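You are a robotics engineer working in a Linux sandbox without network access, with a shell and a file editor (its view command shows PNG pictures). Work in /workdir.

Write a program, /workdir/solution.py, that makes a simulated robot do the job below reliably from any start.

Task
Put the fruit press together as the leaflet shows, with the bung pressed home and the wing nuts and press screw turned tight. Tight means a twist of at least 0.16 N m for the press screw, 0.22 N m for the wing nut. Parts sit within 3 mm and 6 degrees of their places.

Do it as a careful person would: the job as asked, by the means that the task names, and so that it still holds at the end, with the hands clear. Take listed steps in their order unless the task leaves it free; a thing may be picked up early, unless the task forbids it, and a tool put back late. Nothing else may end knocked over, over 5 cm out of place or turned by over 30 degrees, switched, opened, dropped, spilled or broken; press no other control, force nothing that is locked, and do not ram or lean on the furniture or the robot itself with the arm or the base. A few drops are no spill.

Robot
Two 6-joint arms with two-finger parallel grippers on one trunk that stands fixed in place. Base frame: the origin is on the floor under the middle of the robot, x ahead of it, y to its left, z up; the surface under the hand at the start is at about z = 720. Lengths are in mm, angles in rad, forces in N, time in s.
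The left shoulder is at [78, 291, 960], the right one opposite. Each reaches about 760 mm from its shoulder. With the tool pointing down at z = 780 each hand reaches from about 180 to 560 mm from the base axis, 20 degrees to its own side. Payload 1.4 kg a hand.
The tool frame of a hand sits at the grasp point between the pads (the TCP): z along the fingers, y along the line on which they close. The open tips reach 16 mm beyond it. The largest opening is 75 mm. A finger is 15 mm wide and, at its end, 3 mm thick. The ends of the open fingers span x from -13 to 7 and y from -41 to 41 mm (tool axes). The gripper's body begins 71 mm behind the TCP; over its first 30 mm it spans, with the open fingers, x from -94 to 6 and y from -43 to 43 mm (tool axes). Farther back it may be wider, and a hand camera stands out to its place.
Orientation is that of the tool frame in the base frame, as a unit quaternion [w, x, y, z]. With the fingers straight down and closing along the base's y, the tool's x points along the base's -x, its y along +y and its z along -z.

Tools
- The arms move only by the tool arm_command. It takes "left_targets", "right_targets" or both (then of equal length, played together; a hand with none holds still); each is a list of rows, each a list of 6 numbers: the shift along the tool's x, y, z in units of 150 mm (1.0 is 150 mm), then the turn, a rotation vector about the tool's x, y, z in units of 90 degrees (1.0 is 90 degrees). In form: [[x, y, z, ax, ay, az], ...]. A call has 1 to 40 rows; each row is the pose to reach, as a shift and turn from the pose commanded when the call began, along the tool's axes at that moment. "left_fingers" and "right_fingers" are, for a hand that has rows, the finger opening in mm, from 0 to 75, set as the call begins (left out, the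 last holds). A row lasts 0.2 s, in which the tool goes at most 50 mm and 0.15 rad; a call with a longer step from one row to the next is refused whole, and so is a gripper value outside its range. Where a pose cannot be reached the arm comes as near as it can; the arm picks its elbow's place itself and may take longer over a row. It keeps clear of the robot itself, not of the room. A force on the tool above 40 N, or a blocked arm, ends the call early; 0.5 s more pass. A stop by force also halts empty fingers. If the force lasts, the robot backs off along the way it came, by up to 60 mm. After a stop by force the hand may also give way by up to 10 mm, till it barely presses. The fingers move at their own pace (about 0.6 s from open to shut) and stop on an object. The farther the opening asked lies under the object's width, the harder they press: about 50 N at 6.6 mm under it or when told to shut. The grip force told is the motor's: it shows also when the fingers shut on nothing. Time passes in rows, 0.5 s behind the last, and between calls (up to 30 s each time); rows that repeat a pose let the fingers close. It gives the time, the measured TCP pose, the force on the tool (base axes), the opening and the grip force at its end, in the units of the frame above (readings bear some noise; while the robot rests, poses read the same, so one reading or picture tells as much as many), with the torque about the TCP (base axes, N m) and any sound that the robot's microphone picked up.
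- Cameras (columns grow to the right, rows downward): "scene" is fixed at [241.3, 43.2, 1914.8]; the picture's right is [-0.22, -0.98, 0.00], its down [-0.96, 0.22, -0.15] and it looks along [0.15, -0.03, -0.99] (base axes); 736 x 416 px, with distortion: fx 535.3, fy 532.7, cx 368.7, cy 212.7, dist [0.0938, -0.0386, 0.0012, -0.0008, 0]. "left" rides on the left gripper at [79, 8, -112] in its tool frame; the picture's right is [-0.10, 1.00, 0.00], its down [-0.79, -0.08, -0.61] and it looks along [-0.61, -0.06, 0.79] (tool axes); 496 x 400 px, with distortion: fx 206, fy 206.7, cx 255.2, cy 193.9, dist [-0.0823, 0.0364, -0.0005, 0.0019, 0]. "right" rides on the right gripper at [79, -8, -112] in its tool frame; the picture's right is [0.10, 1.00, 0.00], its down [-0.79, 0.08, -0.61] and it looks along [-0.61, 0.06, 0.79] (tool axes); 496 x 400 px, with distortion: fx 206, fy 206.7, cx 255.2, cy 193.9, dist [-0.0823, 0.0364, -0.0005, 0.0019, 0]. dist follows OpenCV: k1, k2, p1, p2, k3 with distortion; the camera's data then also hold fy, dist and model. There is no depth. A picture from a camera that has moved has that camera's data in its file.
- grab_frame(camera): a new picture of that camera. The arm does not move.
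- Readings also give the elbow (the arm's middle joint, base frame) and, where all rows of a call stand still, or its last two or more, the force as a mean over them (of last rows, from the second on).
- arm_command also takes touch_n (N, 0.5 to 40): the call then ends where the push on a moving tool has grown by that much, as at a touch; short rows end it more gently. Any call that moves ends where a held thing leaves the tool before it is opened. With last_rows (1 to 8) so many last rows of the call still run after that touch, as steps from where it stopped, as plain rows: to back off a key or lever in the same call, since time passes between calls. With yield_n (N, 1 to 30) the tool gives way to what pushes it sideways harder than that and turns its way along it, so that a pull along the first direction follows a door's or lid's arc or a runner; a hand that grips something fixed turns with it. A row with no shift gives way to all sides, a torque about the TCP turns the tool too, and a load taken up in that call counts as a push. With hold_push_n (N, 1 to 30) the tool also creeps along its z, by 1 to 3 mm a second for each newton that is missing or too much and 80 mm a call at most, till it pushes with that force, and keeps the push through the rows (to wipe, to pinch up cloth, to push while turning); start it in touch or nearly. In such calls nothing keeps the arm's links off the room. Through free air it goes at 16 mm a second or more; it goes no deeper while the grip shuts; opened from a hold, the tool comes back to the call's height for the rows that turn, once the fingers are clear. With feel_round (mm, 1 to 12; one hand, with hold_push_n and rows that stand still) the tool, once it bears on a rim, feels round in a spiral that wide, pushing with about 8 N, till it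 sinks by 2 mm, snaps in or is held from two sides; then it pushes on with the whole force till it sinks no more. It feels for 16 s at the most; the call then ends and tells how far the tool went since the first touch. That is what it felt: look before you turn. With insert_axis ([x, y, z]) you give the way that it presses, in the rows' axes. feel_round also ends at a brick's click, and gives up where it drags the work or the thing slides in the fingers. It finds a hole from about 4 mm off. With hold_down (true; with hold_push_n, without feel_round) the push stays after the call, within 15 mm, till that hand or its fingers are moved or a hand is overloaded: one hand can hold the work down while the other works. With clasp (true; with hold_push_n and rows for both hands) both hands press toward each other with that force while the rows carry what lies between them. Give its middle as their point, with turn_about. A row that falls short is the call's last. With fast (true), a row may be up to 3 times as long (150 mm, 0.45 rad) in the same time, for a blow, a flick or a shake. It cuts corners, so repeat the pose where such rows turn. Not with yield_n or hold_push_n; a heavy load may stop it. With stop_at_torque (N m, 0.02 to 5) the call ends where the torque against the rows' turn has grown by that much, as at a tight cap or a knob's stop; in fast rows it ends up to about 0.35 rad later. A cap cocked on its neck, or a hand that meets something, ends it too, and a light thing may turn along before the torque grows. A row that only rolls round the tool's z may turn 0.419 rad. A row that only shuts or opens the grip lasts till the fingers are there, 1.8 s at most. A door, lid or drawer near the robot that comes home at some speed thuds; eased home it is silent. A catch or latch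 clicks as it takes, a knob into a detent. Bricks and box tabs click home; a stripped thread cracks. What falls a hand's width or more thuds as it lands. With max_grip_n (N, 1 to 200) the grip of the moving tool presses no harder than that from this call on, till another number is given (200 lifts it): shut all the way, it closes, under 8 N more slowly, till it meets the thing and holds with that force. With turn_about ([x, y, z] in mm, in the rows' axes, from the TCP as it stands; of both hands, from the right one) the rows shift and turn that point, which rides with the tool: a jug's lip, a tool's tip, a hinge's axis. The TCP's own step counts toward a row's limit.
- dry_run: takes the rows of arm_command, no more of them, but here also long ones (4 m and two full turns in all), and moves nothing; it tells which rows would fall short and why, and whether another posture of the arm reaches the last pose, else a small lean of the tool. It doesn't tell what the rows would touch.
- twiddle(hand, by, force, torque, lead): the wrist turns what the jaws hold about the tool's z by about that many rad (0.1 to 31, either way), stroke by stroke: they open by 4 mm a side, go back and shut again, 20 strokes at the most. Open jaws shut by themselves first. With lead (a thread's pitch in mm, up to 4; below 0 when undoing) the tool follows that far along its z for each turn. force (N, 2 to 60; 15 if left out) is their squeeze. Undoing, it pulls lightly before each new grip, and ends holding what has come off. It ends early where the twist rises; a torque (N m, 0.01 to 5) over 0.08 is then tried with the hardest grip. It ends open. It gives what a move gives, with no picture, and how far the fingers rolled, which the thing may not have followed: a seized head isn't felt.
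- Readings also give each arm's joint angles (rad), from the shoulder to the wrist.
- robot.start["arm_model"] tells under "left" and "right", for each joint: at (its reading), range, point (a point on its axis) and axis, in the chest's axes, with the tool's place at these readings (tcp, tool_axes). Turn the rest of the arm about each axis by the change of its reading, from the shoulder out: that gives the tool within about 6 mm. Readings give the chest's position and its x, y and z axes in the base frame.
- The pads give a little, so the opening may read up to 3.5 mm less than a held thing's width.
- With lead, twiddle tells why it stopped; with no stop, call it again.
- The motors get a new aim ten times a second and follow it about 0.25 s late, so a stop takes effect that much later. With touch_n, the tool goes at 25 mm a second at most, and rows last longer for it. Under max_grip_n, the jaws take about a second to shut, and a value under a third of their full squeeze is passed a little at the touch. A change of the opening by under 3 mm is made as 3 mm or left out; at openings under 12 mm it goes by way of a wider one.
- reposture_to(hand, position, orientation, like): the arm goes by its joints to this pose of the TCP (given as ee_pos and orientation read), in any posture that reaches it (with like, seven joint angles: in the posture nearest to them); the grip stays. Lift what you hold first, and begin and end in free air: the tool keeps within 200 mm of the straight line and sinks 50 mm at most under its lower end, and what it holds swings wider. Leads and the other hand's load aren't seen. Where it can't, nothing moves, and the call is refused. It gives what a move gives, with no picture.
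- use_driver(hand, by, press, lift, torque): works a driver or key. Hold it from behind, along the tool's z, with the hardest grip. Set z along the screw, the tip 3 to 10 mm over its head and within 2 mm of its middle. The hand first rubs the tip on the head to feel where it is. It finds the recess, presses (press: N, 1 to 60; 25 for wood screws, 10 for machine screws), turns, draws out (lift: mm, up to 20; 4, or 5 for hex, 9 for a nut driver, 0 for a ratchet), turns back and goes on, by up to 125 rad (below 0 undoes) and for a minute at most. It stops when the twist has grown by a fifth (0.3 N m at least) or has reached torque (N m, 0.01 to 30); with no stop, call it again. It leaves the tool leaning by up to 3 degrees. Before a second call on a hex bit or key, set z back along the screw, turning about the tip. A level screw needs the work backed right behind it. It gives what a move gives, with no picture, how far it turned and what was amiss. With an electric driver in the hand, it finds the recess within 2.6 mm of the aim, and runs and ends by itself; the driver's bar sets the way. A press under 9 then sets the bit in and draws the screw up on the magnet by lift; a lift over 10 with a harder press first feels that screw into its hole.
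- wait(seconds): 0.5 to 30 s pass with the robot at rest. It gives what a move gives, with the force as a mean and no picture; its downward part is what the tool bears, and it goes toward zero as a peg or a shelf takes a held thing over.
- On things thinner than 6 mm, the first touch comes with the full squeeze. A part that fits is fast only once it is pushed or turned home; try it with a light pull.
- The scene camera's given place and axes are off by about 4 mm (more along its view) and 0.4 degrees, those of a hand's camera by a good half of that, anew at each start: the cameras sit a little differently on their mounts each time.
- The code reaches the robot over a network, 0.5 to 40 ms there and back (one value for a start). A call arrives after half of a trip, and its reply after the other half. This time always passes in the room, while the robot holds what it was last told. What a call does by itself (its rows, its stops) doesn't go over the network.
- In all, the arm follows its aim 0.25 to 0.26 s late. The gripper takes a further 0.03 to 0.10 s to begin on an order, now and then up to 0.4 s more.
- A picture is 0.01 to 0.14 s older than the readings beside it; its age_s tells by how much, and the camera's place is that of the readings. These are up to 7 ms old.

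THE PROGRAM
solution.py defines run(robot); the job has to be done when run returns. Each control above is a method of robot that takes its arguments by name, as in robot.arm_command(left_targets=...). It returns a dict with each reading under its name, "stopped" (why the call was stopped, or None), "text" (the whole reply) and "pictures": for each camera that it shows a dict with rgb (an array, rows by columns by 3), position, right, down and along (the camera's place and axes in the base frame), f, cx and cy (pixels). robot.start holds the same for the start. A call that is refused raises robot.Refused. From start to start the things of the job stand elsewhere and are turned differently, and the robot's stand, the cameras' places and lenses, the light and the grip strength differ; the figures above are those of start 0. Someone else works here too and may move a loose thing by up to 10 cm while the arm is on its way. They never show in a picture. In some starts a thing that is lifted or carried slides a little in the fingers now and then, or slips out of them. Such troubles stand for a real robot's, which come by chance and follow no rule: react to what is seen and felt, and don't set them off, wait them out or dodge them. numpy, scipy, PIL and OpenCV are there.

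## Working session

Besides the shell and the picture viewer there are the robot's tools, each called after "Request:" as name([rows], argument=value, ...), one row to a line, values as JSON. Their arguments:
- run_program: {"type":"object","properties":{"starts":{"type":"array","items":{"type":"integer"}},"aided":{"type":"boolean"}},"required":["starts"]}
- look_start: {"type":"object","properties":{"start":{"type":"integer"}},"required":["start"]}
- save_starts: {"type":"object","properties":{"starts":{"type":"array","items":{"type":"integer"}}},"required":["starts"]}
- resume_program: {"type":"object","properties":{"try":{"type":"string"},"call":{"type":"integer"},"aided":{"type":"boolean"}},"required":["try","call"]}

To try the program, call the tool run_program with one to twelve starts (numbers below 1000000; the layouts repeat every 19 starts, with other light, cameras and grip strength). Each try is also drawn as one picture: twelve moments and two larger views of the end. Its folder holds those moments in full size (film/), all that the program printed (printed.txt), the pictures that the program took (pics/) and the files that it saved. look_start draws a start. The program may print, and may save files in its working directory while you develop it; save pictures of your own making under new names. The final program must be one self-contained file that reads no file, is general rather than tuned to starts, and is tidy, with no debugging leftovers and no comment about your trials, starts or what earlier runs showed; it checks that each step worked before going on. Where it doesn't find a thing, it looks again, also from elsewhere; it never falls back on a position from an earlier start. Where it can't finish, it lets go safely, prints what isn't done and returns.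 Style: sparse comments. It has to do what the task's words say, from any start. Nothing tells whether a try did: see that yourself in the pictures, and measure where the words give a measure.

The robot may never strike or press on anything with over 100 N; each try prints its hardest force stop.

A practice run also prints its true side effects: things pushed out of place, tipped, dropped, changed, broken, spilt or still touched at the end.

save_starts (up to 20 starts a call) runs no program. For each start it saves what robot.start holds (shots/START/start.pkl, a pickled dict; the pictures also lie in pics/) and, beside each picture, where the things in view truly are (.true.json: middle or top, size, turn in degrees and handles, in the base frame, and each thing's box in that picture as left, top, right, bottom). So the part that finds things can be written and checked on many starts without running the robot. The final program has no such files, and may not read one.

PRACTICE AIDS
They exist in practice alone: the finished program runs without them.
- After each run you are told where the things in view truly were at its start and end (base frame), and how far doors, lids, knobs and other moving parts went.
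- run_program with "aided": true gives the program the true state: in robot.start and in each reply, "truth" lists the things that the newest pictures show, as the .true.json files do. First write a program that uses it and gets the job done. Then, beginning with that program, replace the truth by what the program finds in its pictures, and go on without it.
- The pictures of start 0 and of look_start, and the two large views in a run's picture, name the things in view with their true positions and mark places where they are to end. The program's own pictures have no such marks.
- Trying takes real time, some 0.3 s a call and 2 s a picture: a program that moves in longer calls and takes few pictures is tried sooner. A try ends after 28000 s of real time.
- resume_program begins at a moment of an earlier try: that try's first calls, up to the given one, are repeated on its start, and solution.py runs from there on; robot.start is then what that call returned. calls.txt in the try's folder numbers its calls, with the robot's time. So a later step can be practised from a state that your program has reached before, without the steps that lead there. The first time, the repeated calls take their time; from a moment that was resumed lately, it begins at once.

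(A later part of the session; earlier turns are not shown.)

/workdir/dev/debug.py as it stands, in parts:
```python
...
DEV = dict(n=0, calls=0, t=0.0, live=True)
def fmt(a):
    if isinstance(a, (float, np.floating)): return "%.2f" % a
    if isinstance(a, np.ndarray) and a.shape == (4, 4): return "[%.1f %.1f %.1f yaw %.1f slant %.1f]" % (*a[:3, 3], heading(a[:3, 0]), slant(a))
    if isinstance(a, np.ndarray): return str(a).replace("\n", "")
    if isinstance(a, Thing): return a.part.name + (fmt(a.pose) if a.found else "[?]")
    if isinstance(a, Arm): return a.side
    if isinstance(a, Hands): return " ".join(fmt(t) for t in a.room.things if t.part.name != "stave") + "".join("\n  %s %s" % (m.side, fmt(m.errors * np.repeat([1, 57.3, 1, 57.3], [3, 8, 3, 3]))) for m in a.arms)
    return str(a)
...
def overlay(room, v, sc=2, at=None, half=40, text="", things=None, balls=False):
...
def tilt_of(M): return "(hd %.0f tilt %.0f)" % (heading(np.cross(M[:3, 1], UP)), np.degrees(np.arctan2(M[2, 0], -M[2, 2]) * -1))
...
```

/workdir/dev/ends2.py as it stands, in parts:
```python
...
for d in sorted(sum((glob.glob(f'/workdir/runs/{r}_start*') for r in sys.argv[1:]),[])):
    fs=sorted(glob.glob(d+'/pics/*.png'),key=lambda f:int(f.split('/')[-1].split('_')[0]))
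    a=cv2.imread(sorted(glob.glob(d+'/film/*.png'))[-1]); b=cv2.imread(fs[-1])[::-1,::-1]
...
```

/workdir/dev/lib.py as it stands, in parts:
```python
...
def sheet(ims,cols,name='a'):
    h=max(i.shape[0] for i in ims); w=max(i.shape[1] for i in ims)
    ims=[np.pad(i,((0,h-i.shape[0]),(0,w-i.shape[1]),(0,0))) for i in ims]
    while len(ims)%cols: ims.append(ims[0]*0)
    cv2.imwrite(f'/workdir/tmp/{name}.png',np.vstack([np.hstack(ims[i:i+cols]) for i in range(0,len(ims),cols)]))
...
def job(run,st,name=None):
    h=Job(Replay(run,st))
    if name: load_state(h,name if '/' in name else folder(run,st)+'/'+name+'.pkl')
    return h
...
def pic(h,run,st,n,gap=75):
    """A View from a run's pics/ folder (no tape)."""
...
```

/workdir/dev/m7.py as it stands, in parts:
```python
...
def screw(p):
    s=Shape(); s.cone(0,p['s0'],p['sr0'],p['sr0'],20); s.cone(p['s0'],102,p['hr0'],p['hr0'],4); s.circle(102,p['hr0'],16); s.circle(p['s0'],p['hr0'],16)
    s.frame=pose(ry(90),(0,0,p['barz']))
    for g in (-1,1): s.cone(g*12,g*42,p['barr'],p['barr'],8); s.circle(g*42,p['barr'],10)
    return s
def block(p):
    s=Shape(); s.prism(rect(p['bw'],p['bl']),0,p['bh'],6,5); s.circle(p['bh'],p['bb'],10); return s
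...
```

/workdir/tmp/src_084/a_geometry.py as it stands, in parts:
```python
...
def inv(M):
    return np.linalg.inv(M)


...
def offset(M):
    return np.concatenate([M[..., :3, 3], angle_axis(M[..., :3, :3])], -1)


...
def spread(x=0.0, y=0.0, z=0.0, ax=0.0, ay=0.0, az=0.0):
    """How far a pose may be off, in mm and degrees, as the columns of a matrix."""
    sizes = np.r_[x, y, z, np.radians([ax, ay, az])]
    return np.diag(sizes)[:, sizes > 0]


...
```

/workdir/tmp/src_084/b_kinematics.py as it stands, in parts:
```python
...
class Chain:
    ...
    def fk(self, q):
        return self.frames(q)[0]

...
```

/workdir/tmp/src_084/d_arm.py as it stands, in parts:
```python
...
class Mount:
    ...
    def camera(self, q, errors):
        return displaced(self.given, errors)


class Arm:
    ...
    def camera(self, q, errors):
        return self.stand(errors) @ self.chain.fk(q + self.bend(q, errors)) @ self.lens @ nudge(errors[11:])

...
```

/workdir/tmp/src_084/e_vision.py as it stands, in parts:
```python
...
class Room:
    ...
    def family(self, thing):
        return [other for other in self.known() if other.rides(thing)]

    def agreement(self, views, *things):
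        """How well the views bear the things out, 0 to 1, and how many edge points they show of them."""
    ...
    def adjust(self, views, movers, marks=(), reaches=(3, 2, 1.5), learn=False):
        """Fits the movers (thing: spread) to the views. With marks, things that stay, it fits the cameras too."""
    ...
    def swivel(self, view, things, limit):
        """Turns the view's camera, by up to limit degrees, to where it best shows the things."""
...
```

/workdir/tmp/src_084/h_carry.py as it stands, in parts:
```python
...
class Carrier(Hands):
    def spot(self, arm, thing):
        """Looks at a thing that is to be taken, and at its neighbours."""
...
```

View /workdir/runs/085_start102/film.png

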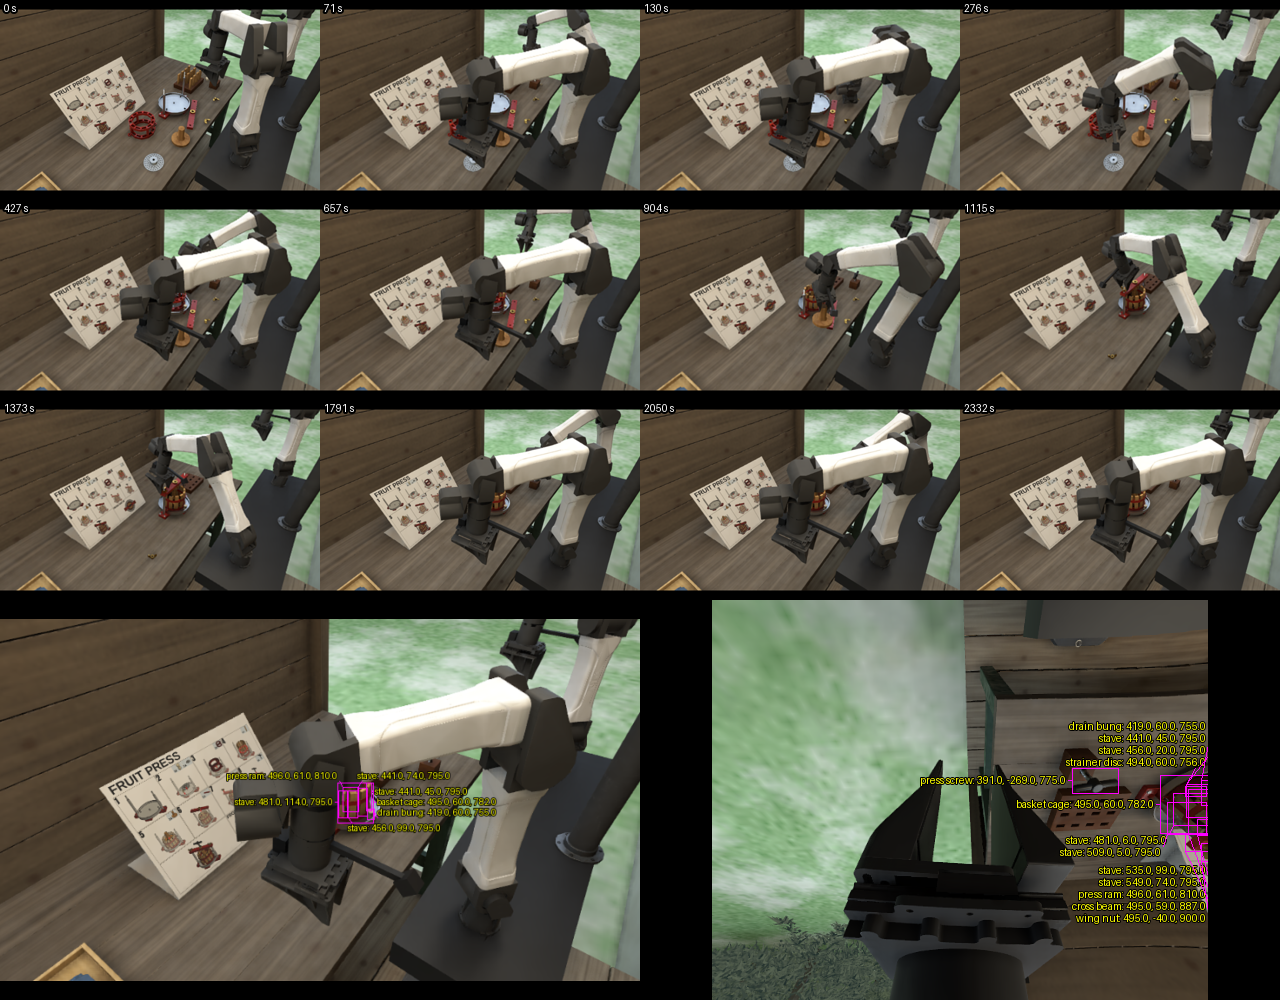

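View /workdir/runs/085_start100/film.png

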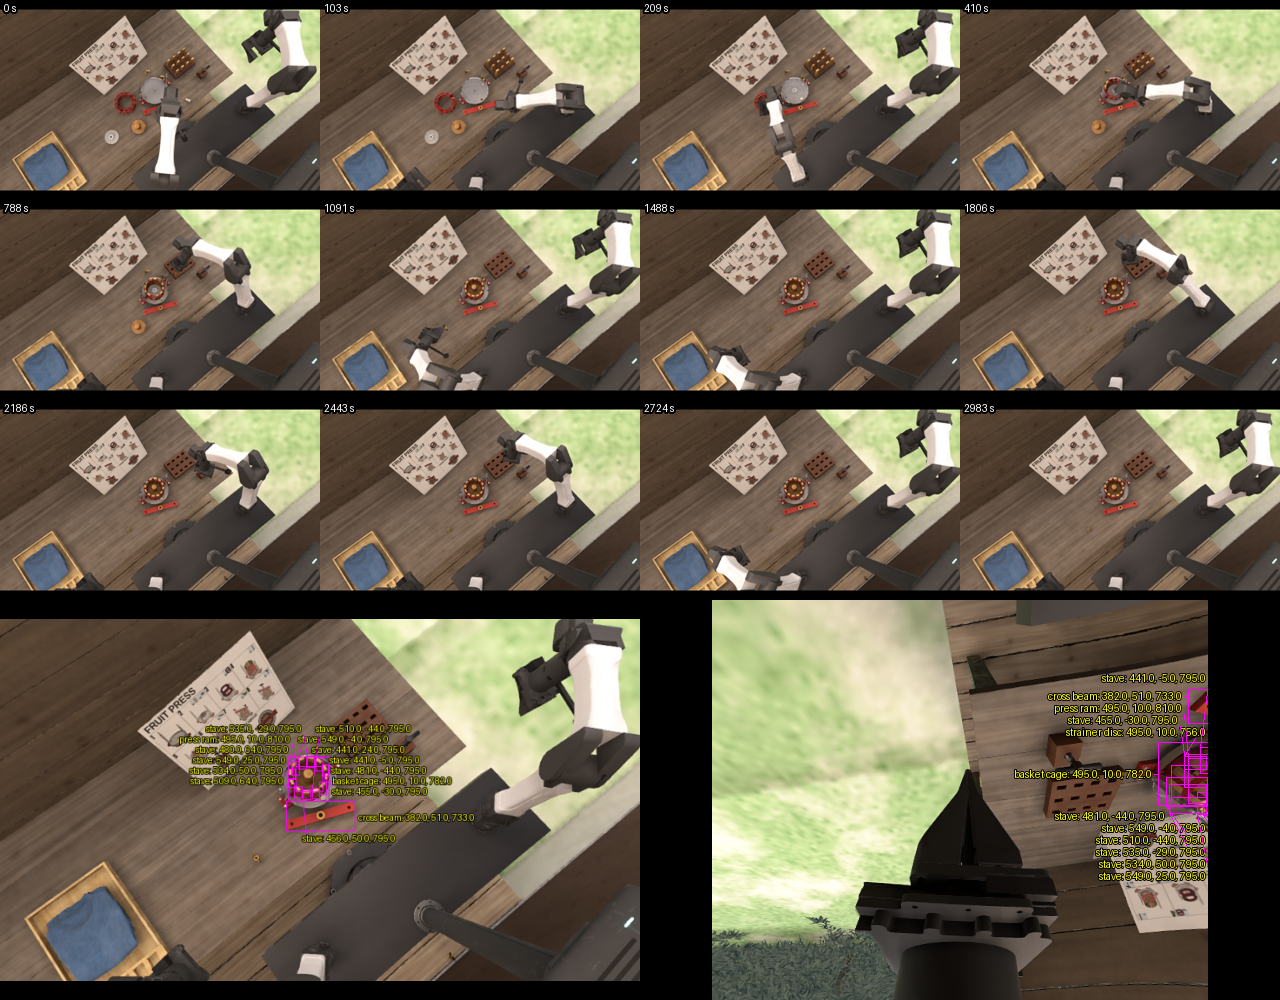

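```bash
cd /workdir/dev && cat > t137.py <<'E'
from lib import *
def show(d,fs,name):
    ims=[]
    for f in fs:
        im=cv2.imread(f); im=im if 'scene' in f else im[::-1,::-1]
        im=cv2.resize(im,(372,300)); cv2.putText(im,os.path.basename(f)[:-4],(5,20),0,.7,(0,255,255),2); ims.append(im)
    sheet(ims,5,name)
num=lambda f:int(os.path.basename(f).split('_')[0])
d='/workdir/runs/085_start102'; fs=sorted(glob.glob(d+'/pics/*.png'),key=num)
print([num(f) for f in fs[-110:]])
show(d,[f for f in fs if num(f)>1120 and 'scene' not in f][:15],'a')
d='/workdir/runs/085_start100'; fs=sorted(glob.glob(d+'/pics/*.png'),key=num)
print([num(f) for f in fs if 680<num(f)<790])
show(d,[f for f in fs if num(f)>705][:15],'b')
E
python3 t137.py; sed -n 670,692p ../runs/085_start100/calls.txt | tr '\n' ';'; grep -n "def make_block" -A14 ../src/c_shape.py
```

```text
[1181, 1182, 1184, 1185, 1186, 1188, 1190, 1192, 1193, 1195, 1196, 1198, 1199, 1201, 1202, 1204, 1205, 1206, 1208, 1210, 1213, 1216, 1218, 1221, 1223, 1225, 1227, 1230, 1232, 1235, 1237, 1238, 1241, 1242, 1244, 1246, 1248, 1251, 1254, 1256, 1259, 1261, 1263, 1265, 1268, 1270, 1272, 1274, 1275, 1276, 1278, 1280, 1282, 1284, 1286, 1287, 1289, 1290, 1292, 1293, 1295, 1296, 1298, 1300, 1302, 1303, 1304, 1305, 1307, 1309, 1311, 1313, 1314, 1316, 1317, 1318, 1319, 1321, 1323, 1326, 1329, 1331, 1334, 1336, 1339, 1341, 1343, 1346, 1349, 1351, 1354, 1355, 1356, 1357, 1360, 1362, 1364, 1366, 1368, 1370, 1372, 1374, 1377, 1379, 1382, 1384, 1387, 1390, 1391, 1393]
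[681, 683, 685, 687, 696, 705, 707, 710, 712, 719, 729, 731, 744, 745, 746, 748, 750, 752, 754, 757, 759, 762, 765, 768, 772, 775, 778, 780, 783, 786, 787, 788, 789]
670 1143.3 s arm_command;671 1144.3 s arm_command;672 1146.2 s arm_command;673 1148.4 s arm_command;674 1152.6 s arm_command;675 1152.6 s grab_frame;676 1155.4 s arm_command;677 1155.4 s grab_frame;678 1157.3 s arm_command;679 1159.0 s arm_command;680 1160.2 s arm_command;681 1161.3 s arm_command;682 1162.8 s arm_command;683 1163.8 s arm_command;684 1166.6 s arm_command;685 1169.9 s arm_command;686 1170.9 s wait;687 1171.6 s reposture_to;688 1172.7 s wait;689 1173.4 s reposture_to;690 1173.6 s grab_frame;691 1175.3 s grab_frame;692 1176.9 s grab_frame;183:def make_block():
184-    block = Part("block", "brown", 90, (5, 25, 48))
185-    block.slab(51.6, 51.6, 0, 50, 6, 5)
186-    block.circle(50, 7.3, 8)
187-    return block.finish()
188-
189-
190-def make_stave():
191-    stave = Part("stave", "wood", 180, (8, 36, 64, 92))
192-    stave.slab(10, 20, 2, 96, [0, 2], 8)
193-    for z0, z1 in ((96, 98), (2, 0)):
194-        stave.solid(rect(10, 20), z0, z1, rect(7, 17))
195-        stave.loop(at_height(rect(7, 17), z1), 5)
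196-    stave.box(7, 17, 0, 98)
197-    stave.hold((0, 0, 88), [90], 20)
```

View /workdir/tmp/a.png

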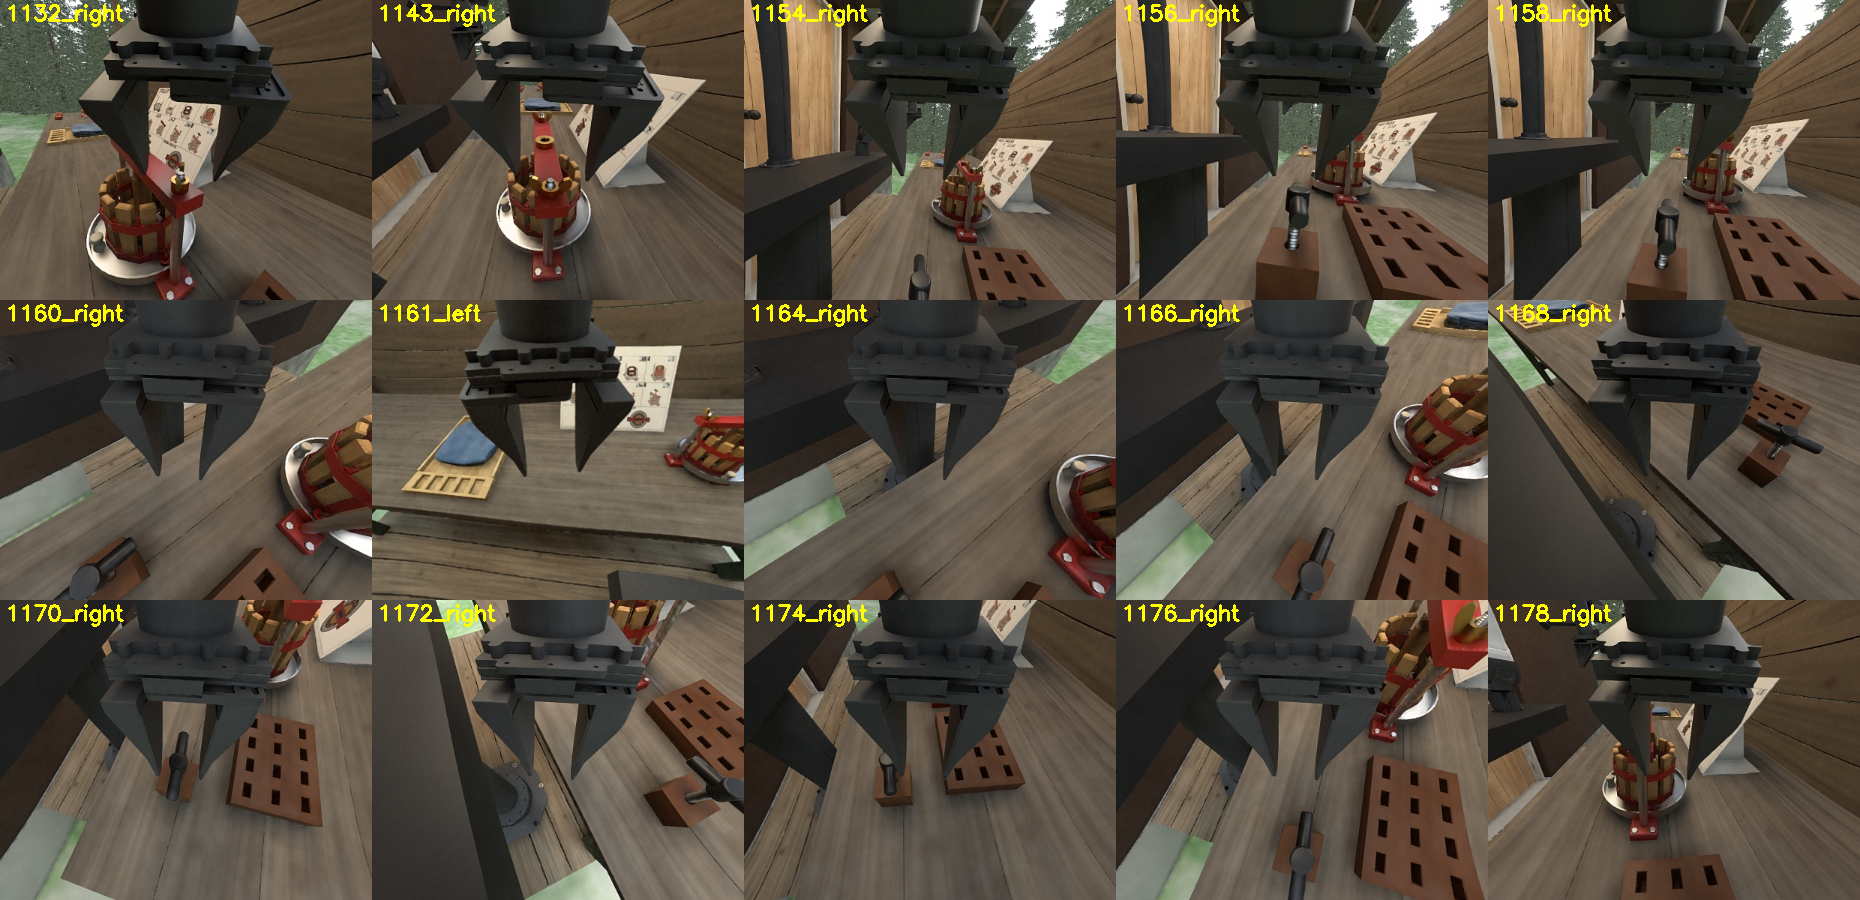

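View /workdir/tmp/b.png

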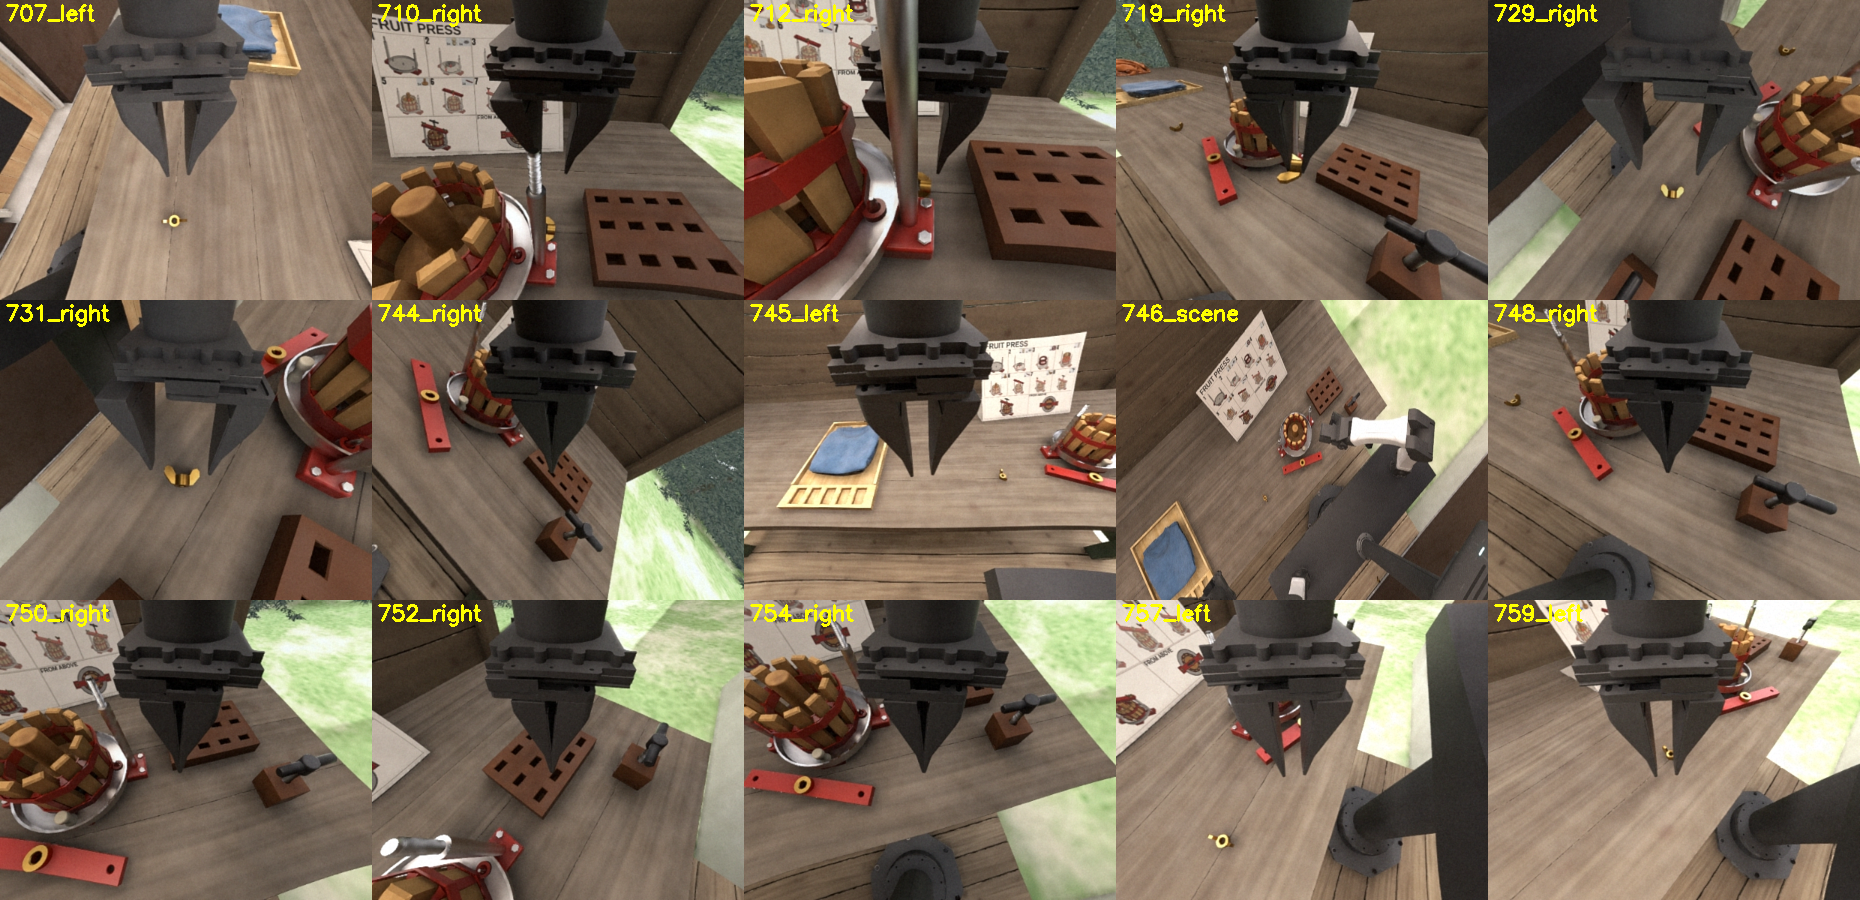

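```bash
cd /workdir/dev && cat > t138.py <<'E'
from lib import *
h=job(69,64,'s20'); room=h.room; a=h.right; DEV['log']=io.StringIO()
print(fmt(h.block),fmt(h.screw),h.screw.holder)
a.errors=a.errors*0
vs=[]; marks=room.family(h.base)+[h.rack]
for n in (1132,1143,1154,1156,1158,1160,1166,1168,1170,1174,1176,1178):
    v=pic(h,85,102,n,36); room.swivel(v,marks,8); room.adjust([v],{},marks,reaches=(5,4,3,2)); vs.append(v)
good=[v for v in vs if room.agreement([v],*marks)[0]>.45]
room.adjust(good,{},marks,reaches=(3,2,1.5),learn=True)
for v in vs:
    v.pose=v.camera(a.errors); room.swivel(v,marks,2); room.adjust([v],{},marks,reaches=(3,2,1.5))
room.adjust(vs,{h.block:spread(5,5,.3,az=4)},marks,reaches=(5,4,3,2))
print(fmt(h.block),[round(room.agreement([v],h.block)[0],2) for v in vs])
keep=h.screw.local; print('upright',[round(room.agreement([v],h.screw)[0],2) for v in vs])
room.adjust(vs,{h.screw:spread(2,2,1,3,3,5)},reaches=(6,5,4,3,2)); print(fmt(h.screw),offset(inv(keep)@h.screw.local)*np.repeat([1,57.3],3),[round(room.agreement([v],h.screw)[0],2) for v in vs])
h.screw.local=keep; ims=[]
pickle.dump((a.errors,a.doubt,h.block.local,[(v.n,v.pose) for v in vs]),open('../tmp/p102.pkl','wb'))
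DEV['log']=None
for v in vs[2:5]:
    h.snap=lambda arm=None: v
    try: h.spot(a,h.screw)
    except Failed as e: print(e); h.screw.local,h.screw.holder=h.screw.last_place
    ims.append(overlay(room,v,4,at=h.screw.middle,half=70,text=v.n))
sheet(ims,3)
h=job(69,62,'s16')
for n in (731,744):
    v=pic(h,85,100,n); print(n,fmt(h.right.chain.fk(h.right.motors)),tilt_of(h.right.chain.fk(h.right.motors)),np.degrees(h.right.motors))
E
python3 t138.py; grep -n "TRUNK\b" ../src/*.py | head -3; grep -n "def sweep" -A22 ../src/d_arm.py
```

```text
block[388.7 -269.1 719.5 yaw -0.2 slant 0.0] press screw[388.7 -269.1 723.5 yaw 89.8 slant 0.0] <lib.Thing object at 0x7fd0b06a2470>
block[390.6 -268.4 719.3 yaw 0.2 slant 0.0] [0.0, 0.0, np.float64(0.0), np.float64(0.16), np.float64(0.04), np.float64(0.24), np.float64(0.04), np.float64(0.39), np.float64(0.11), np.float64(0.16), np.float64(0.1), 0.0]
upright [0.0, 0.0, np.float64(0.54), np.float64(0.21), np.float64(0.24), np.float64(0.26), np.float64(0.21), np.float64(0.27), np.float64(0.29), np.float64(0.29), np.float64(0.1), 0.0]
press screw[387.0 -265.3 722.5 yaw 91.1 slant 2.3] [ 3.13  3.67 -0.78  1.62 -1.68  0.88] [0.0, 0.0, np.float64(0.27), np.float64(0.33), np.float64(0.31), np.float64(0.25), np.float64(0.15), np.float64(0.18), np.float64(0.33), np.float64(0.44), np.float64(0.22), 0.0]
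1039/176 1705   camera [-0.88 -1.6   0.51] [-0.04 -0.02 -0.24] 499.17 492.11 block[389.1 -268.9 719.3 yaw -0.2 slant 0.0]
1039/176 1705   spot press screw[388.9 -268.9 723.4 yaw 89.7 slant 0.1] 0.54 46 0.47
1039/176 1705   camera [-2.04 -4.01  1.08] [-0.01  0.07 -0.75] 253.16 238.39 block[386.3 -269.1 719.3 yaw 0.0 slant 0.0]
1039/176 1705   spot press screw[385.9 -269.2 723.3 yaw 90.0 slant 0.3] 0.30 69 0.31
1039/176 1705   camera [-3.23 -7.04  0.76] [ 0.08  0.06 -1.13] 310.91 320.77 block[385.6 -275.6 719.4 yaw 0.4 slant 0.0]
1039/176 1705   spot press screw[385.1 -275.6 723.4 yaw 90.7 slant 0.3] 0.19 73 0.33
the press screw is not where it was
731 [359.1 -161.1 765.3 yaw -58.6 slant 164.3] (hd 122 tilt -16) [ 40.18  33.68 119.74  27.85 105.68 -81.23]
744 [328.8 -187.1 918.0 yaw -143.7 slant 142.4] (hd 32 tilt 7) [ 42.19  12.56 111.97  54.01 127.55   7.38]
../src/d_arm.py:14:TRUNK = np.array([162.0, 440.0, 935.0])
../src/d_arm.py:162:        return ((np.abs(balls[..., :3]) - TRUNK).max(-1) - balls[..., 3]).min(-1)
../src/f_plan.py:76:        trunk.slab(*2 * (TRUNK[:2] + 9), 0, TRUNK[2] - TABLE, 0, 0)
224:    def sweep(self, corners, pace=40.0, **options):
225-        """Goes through corners in joint space, easing in and out."""
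226-        corners = np.array([self.q, *corners])
227-        fine = np.vstack([np.linspace(a, b, 12, endpoint=False) for a, b in zip(corners, corners[1:])] + [corners[-1:]])
228-        poses = self.chain.fk(fine)
229-        steps = offset(inv(poses[:-1]) @ poses[1:])
230-        rows = np.maximum(np.linalg.norm(steps[:, :3], axis=1), 300 * np.linalg.norm(steps[:, 3:], axis=1)) / pace
231-        length = np.r_[0, np.cumsum(rows + 1e-9)]
232-        n = int(length[-1] + 2.5)
233-        speed = np.minimum(1, np.minimum((np.arange(n) + 1) / 2, (n - np.arange(n)) / 3.5))
234-        marks = np.cumsum(speed) / speed.sum() * length[-1]
235-        self.follow(np.transpose([np.interp(marks, length, joint) for joint in fine.T]), **options)
236-
237-    def line(self, goal, pace=12.0, **options):
238-        """Goes straight to the goal, but keeps within reach and off the trunk."""
239-        n = 4 + int(6 * np.linalg.norm(displacement(self.pose, goal)[3:]))
240-        poses = between(self.pose, goal, np.arange(1, n + 1) / n)
241-        inward = unit((self.chain.shoulder - goal[:3, 3]) * [1, 1, 0])
242-        for _ in range(80):
243-            path = self.solve(poses)
244-            far, near = self.elbow_room(path) < 0.03, self.trunk_room(path) < 0
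245-            if not (far | near).any():
246-                break
```

View /workdir/tmp/a.png

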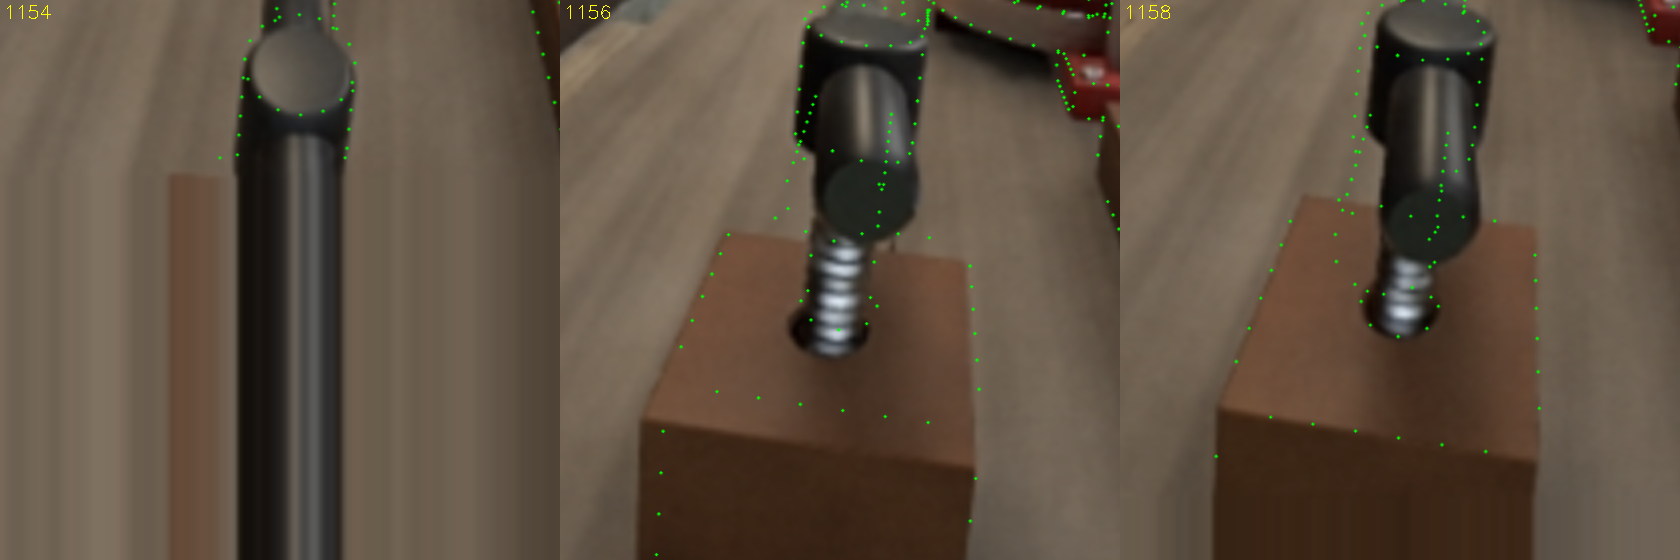

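```bash
cd /workdir; ls; ls src dev | head -200; wc -l src/*.py solution.py; cmp solution.py tmp/final_084.py && echo same
```

```text
L
__pycache__
build.sh
dev
exp
pics
runs
shots
solution.py
src
start0
tmp
dev:
b1.py
base0.py
brief.sh
cams.py
debug.py
e1.py
ed.py
ends.py
ends2.py
ev.sh
f1.py
f2.py
geo.py
j1.py
k1.py
k2.py
k3.py
k4.py
kin.py
l1.py
lib.py
lint.py
m1.py
m2.py
m3.py
m4.py
m5.py
m6.py
m7.py
m8.py
m9.py
meas.py
meas_old.py
mk.py
models.py
mont.py
ov.py
p1.py
p10.py
p2.py
p3.py
p4.py
p5.py
p6.py
p7.py
p8.py
p9.py
part.sh
poses5.pkl
poses8.pkl
r1.py
raw.py
show.py
snaps.py
snaps2.py
t1.py
t100.py
t101.py
t102.py
t103.py
t104.py
t105.py
t106.py
t107.py
t108.py
t109.py
t109.sh
t110.py
t110.sh
t111.py
t112.py
t113.py
t114.py
t115.py
t116.py
t117.py
t130.py
t131.py
t132.py
t133.py
t134.py
t135.py
t136.py
t137.py
t138.py
t2.py
t20.py
t21.py
t22.py
t23.py
t24.py
t3.py
t30.py
t31.py
t32.py
t33.py
t34.py
t40.py
t41.py
t42.py
t43.py
t44.py
t45.py
t46.py
t47.py
t48.py
t49.py
t50.py
t51.py
t52.py
t53.py
t54.py
t55.py
t56.py
t57.py
t58.py
t59.py
t60.py
t61.py
t62.py
t63.py
t64.py
t65.py
t66.py
t67.py
t70.py
t71.py
t72.py
t73.py
t74.py
t75.py
t76.py
t77.py
t78.py
t79.py
t80.py
t81.py
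t82.py
t83.py
t84.py
t85.py
t86.py
t87.py
t88.py
t89.py
t90.py
t91.py
t92.py
t93.py
t94.py
t95.py
t96.py
t97.py
tops.py
v1.py
v2.py
v3.py
v4.py
v5.py
v6.py
v7.py
vis.py

src:
a_geometry.py
b_kinematics.py
c_shape.py
d_arm.py
e_vision.py
f_plan.py
g_job.py
h_carry.py
i_turn.py
j_steps.py
   159 src/a_geometry.py
    82 src/b_kinematics.py
   358 src/c_shape.py
   281 src/d_arm.py
   533 src/e_vision.py
   314 src/f_plan.py
   317 src/g_job.py
   369 src/h_carry.py
   212 src/i_turn.py
   216 src/j_steps.py
  2778 solution.py
  5619 total
same
```

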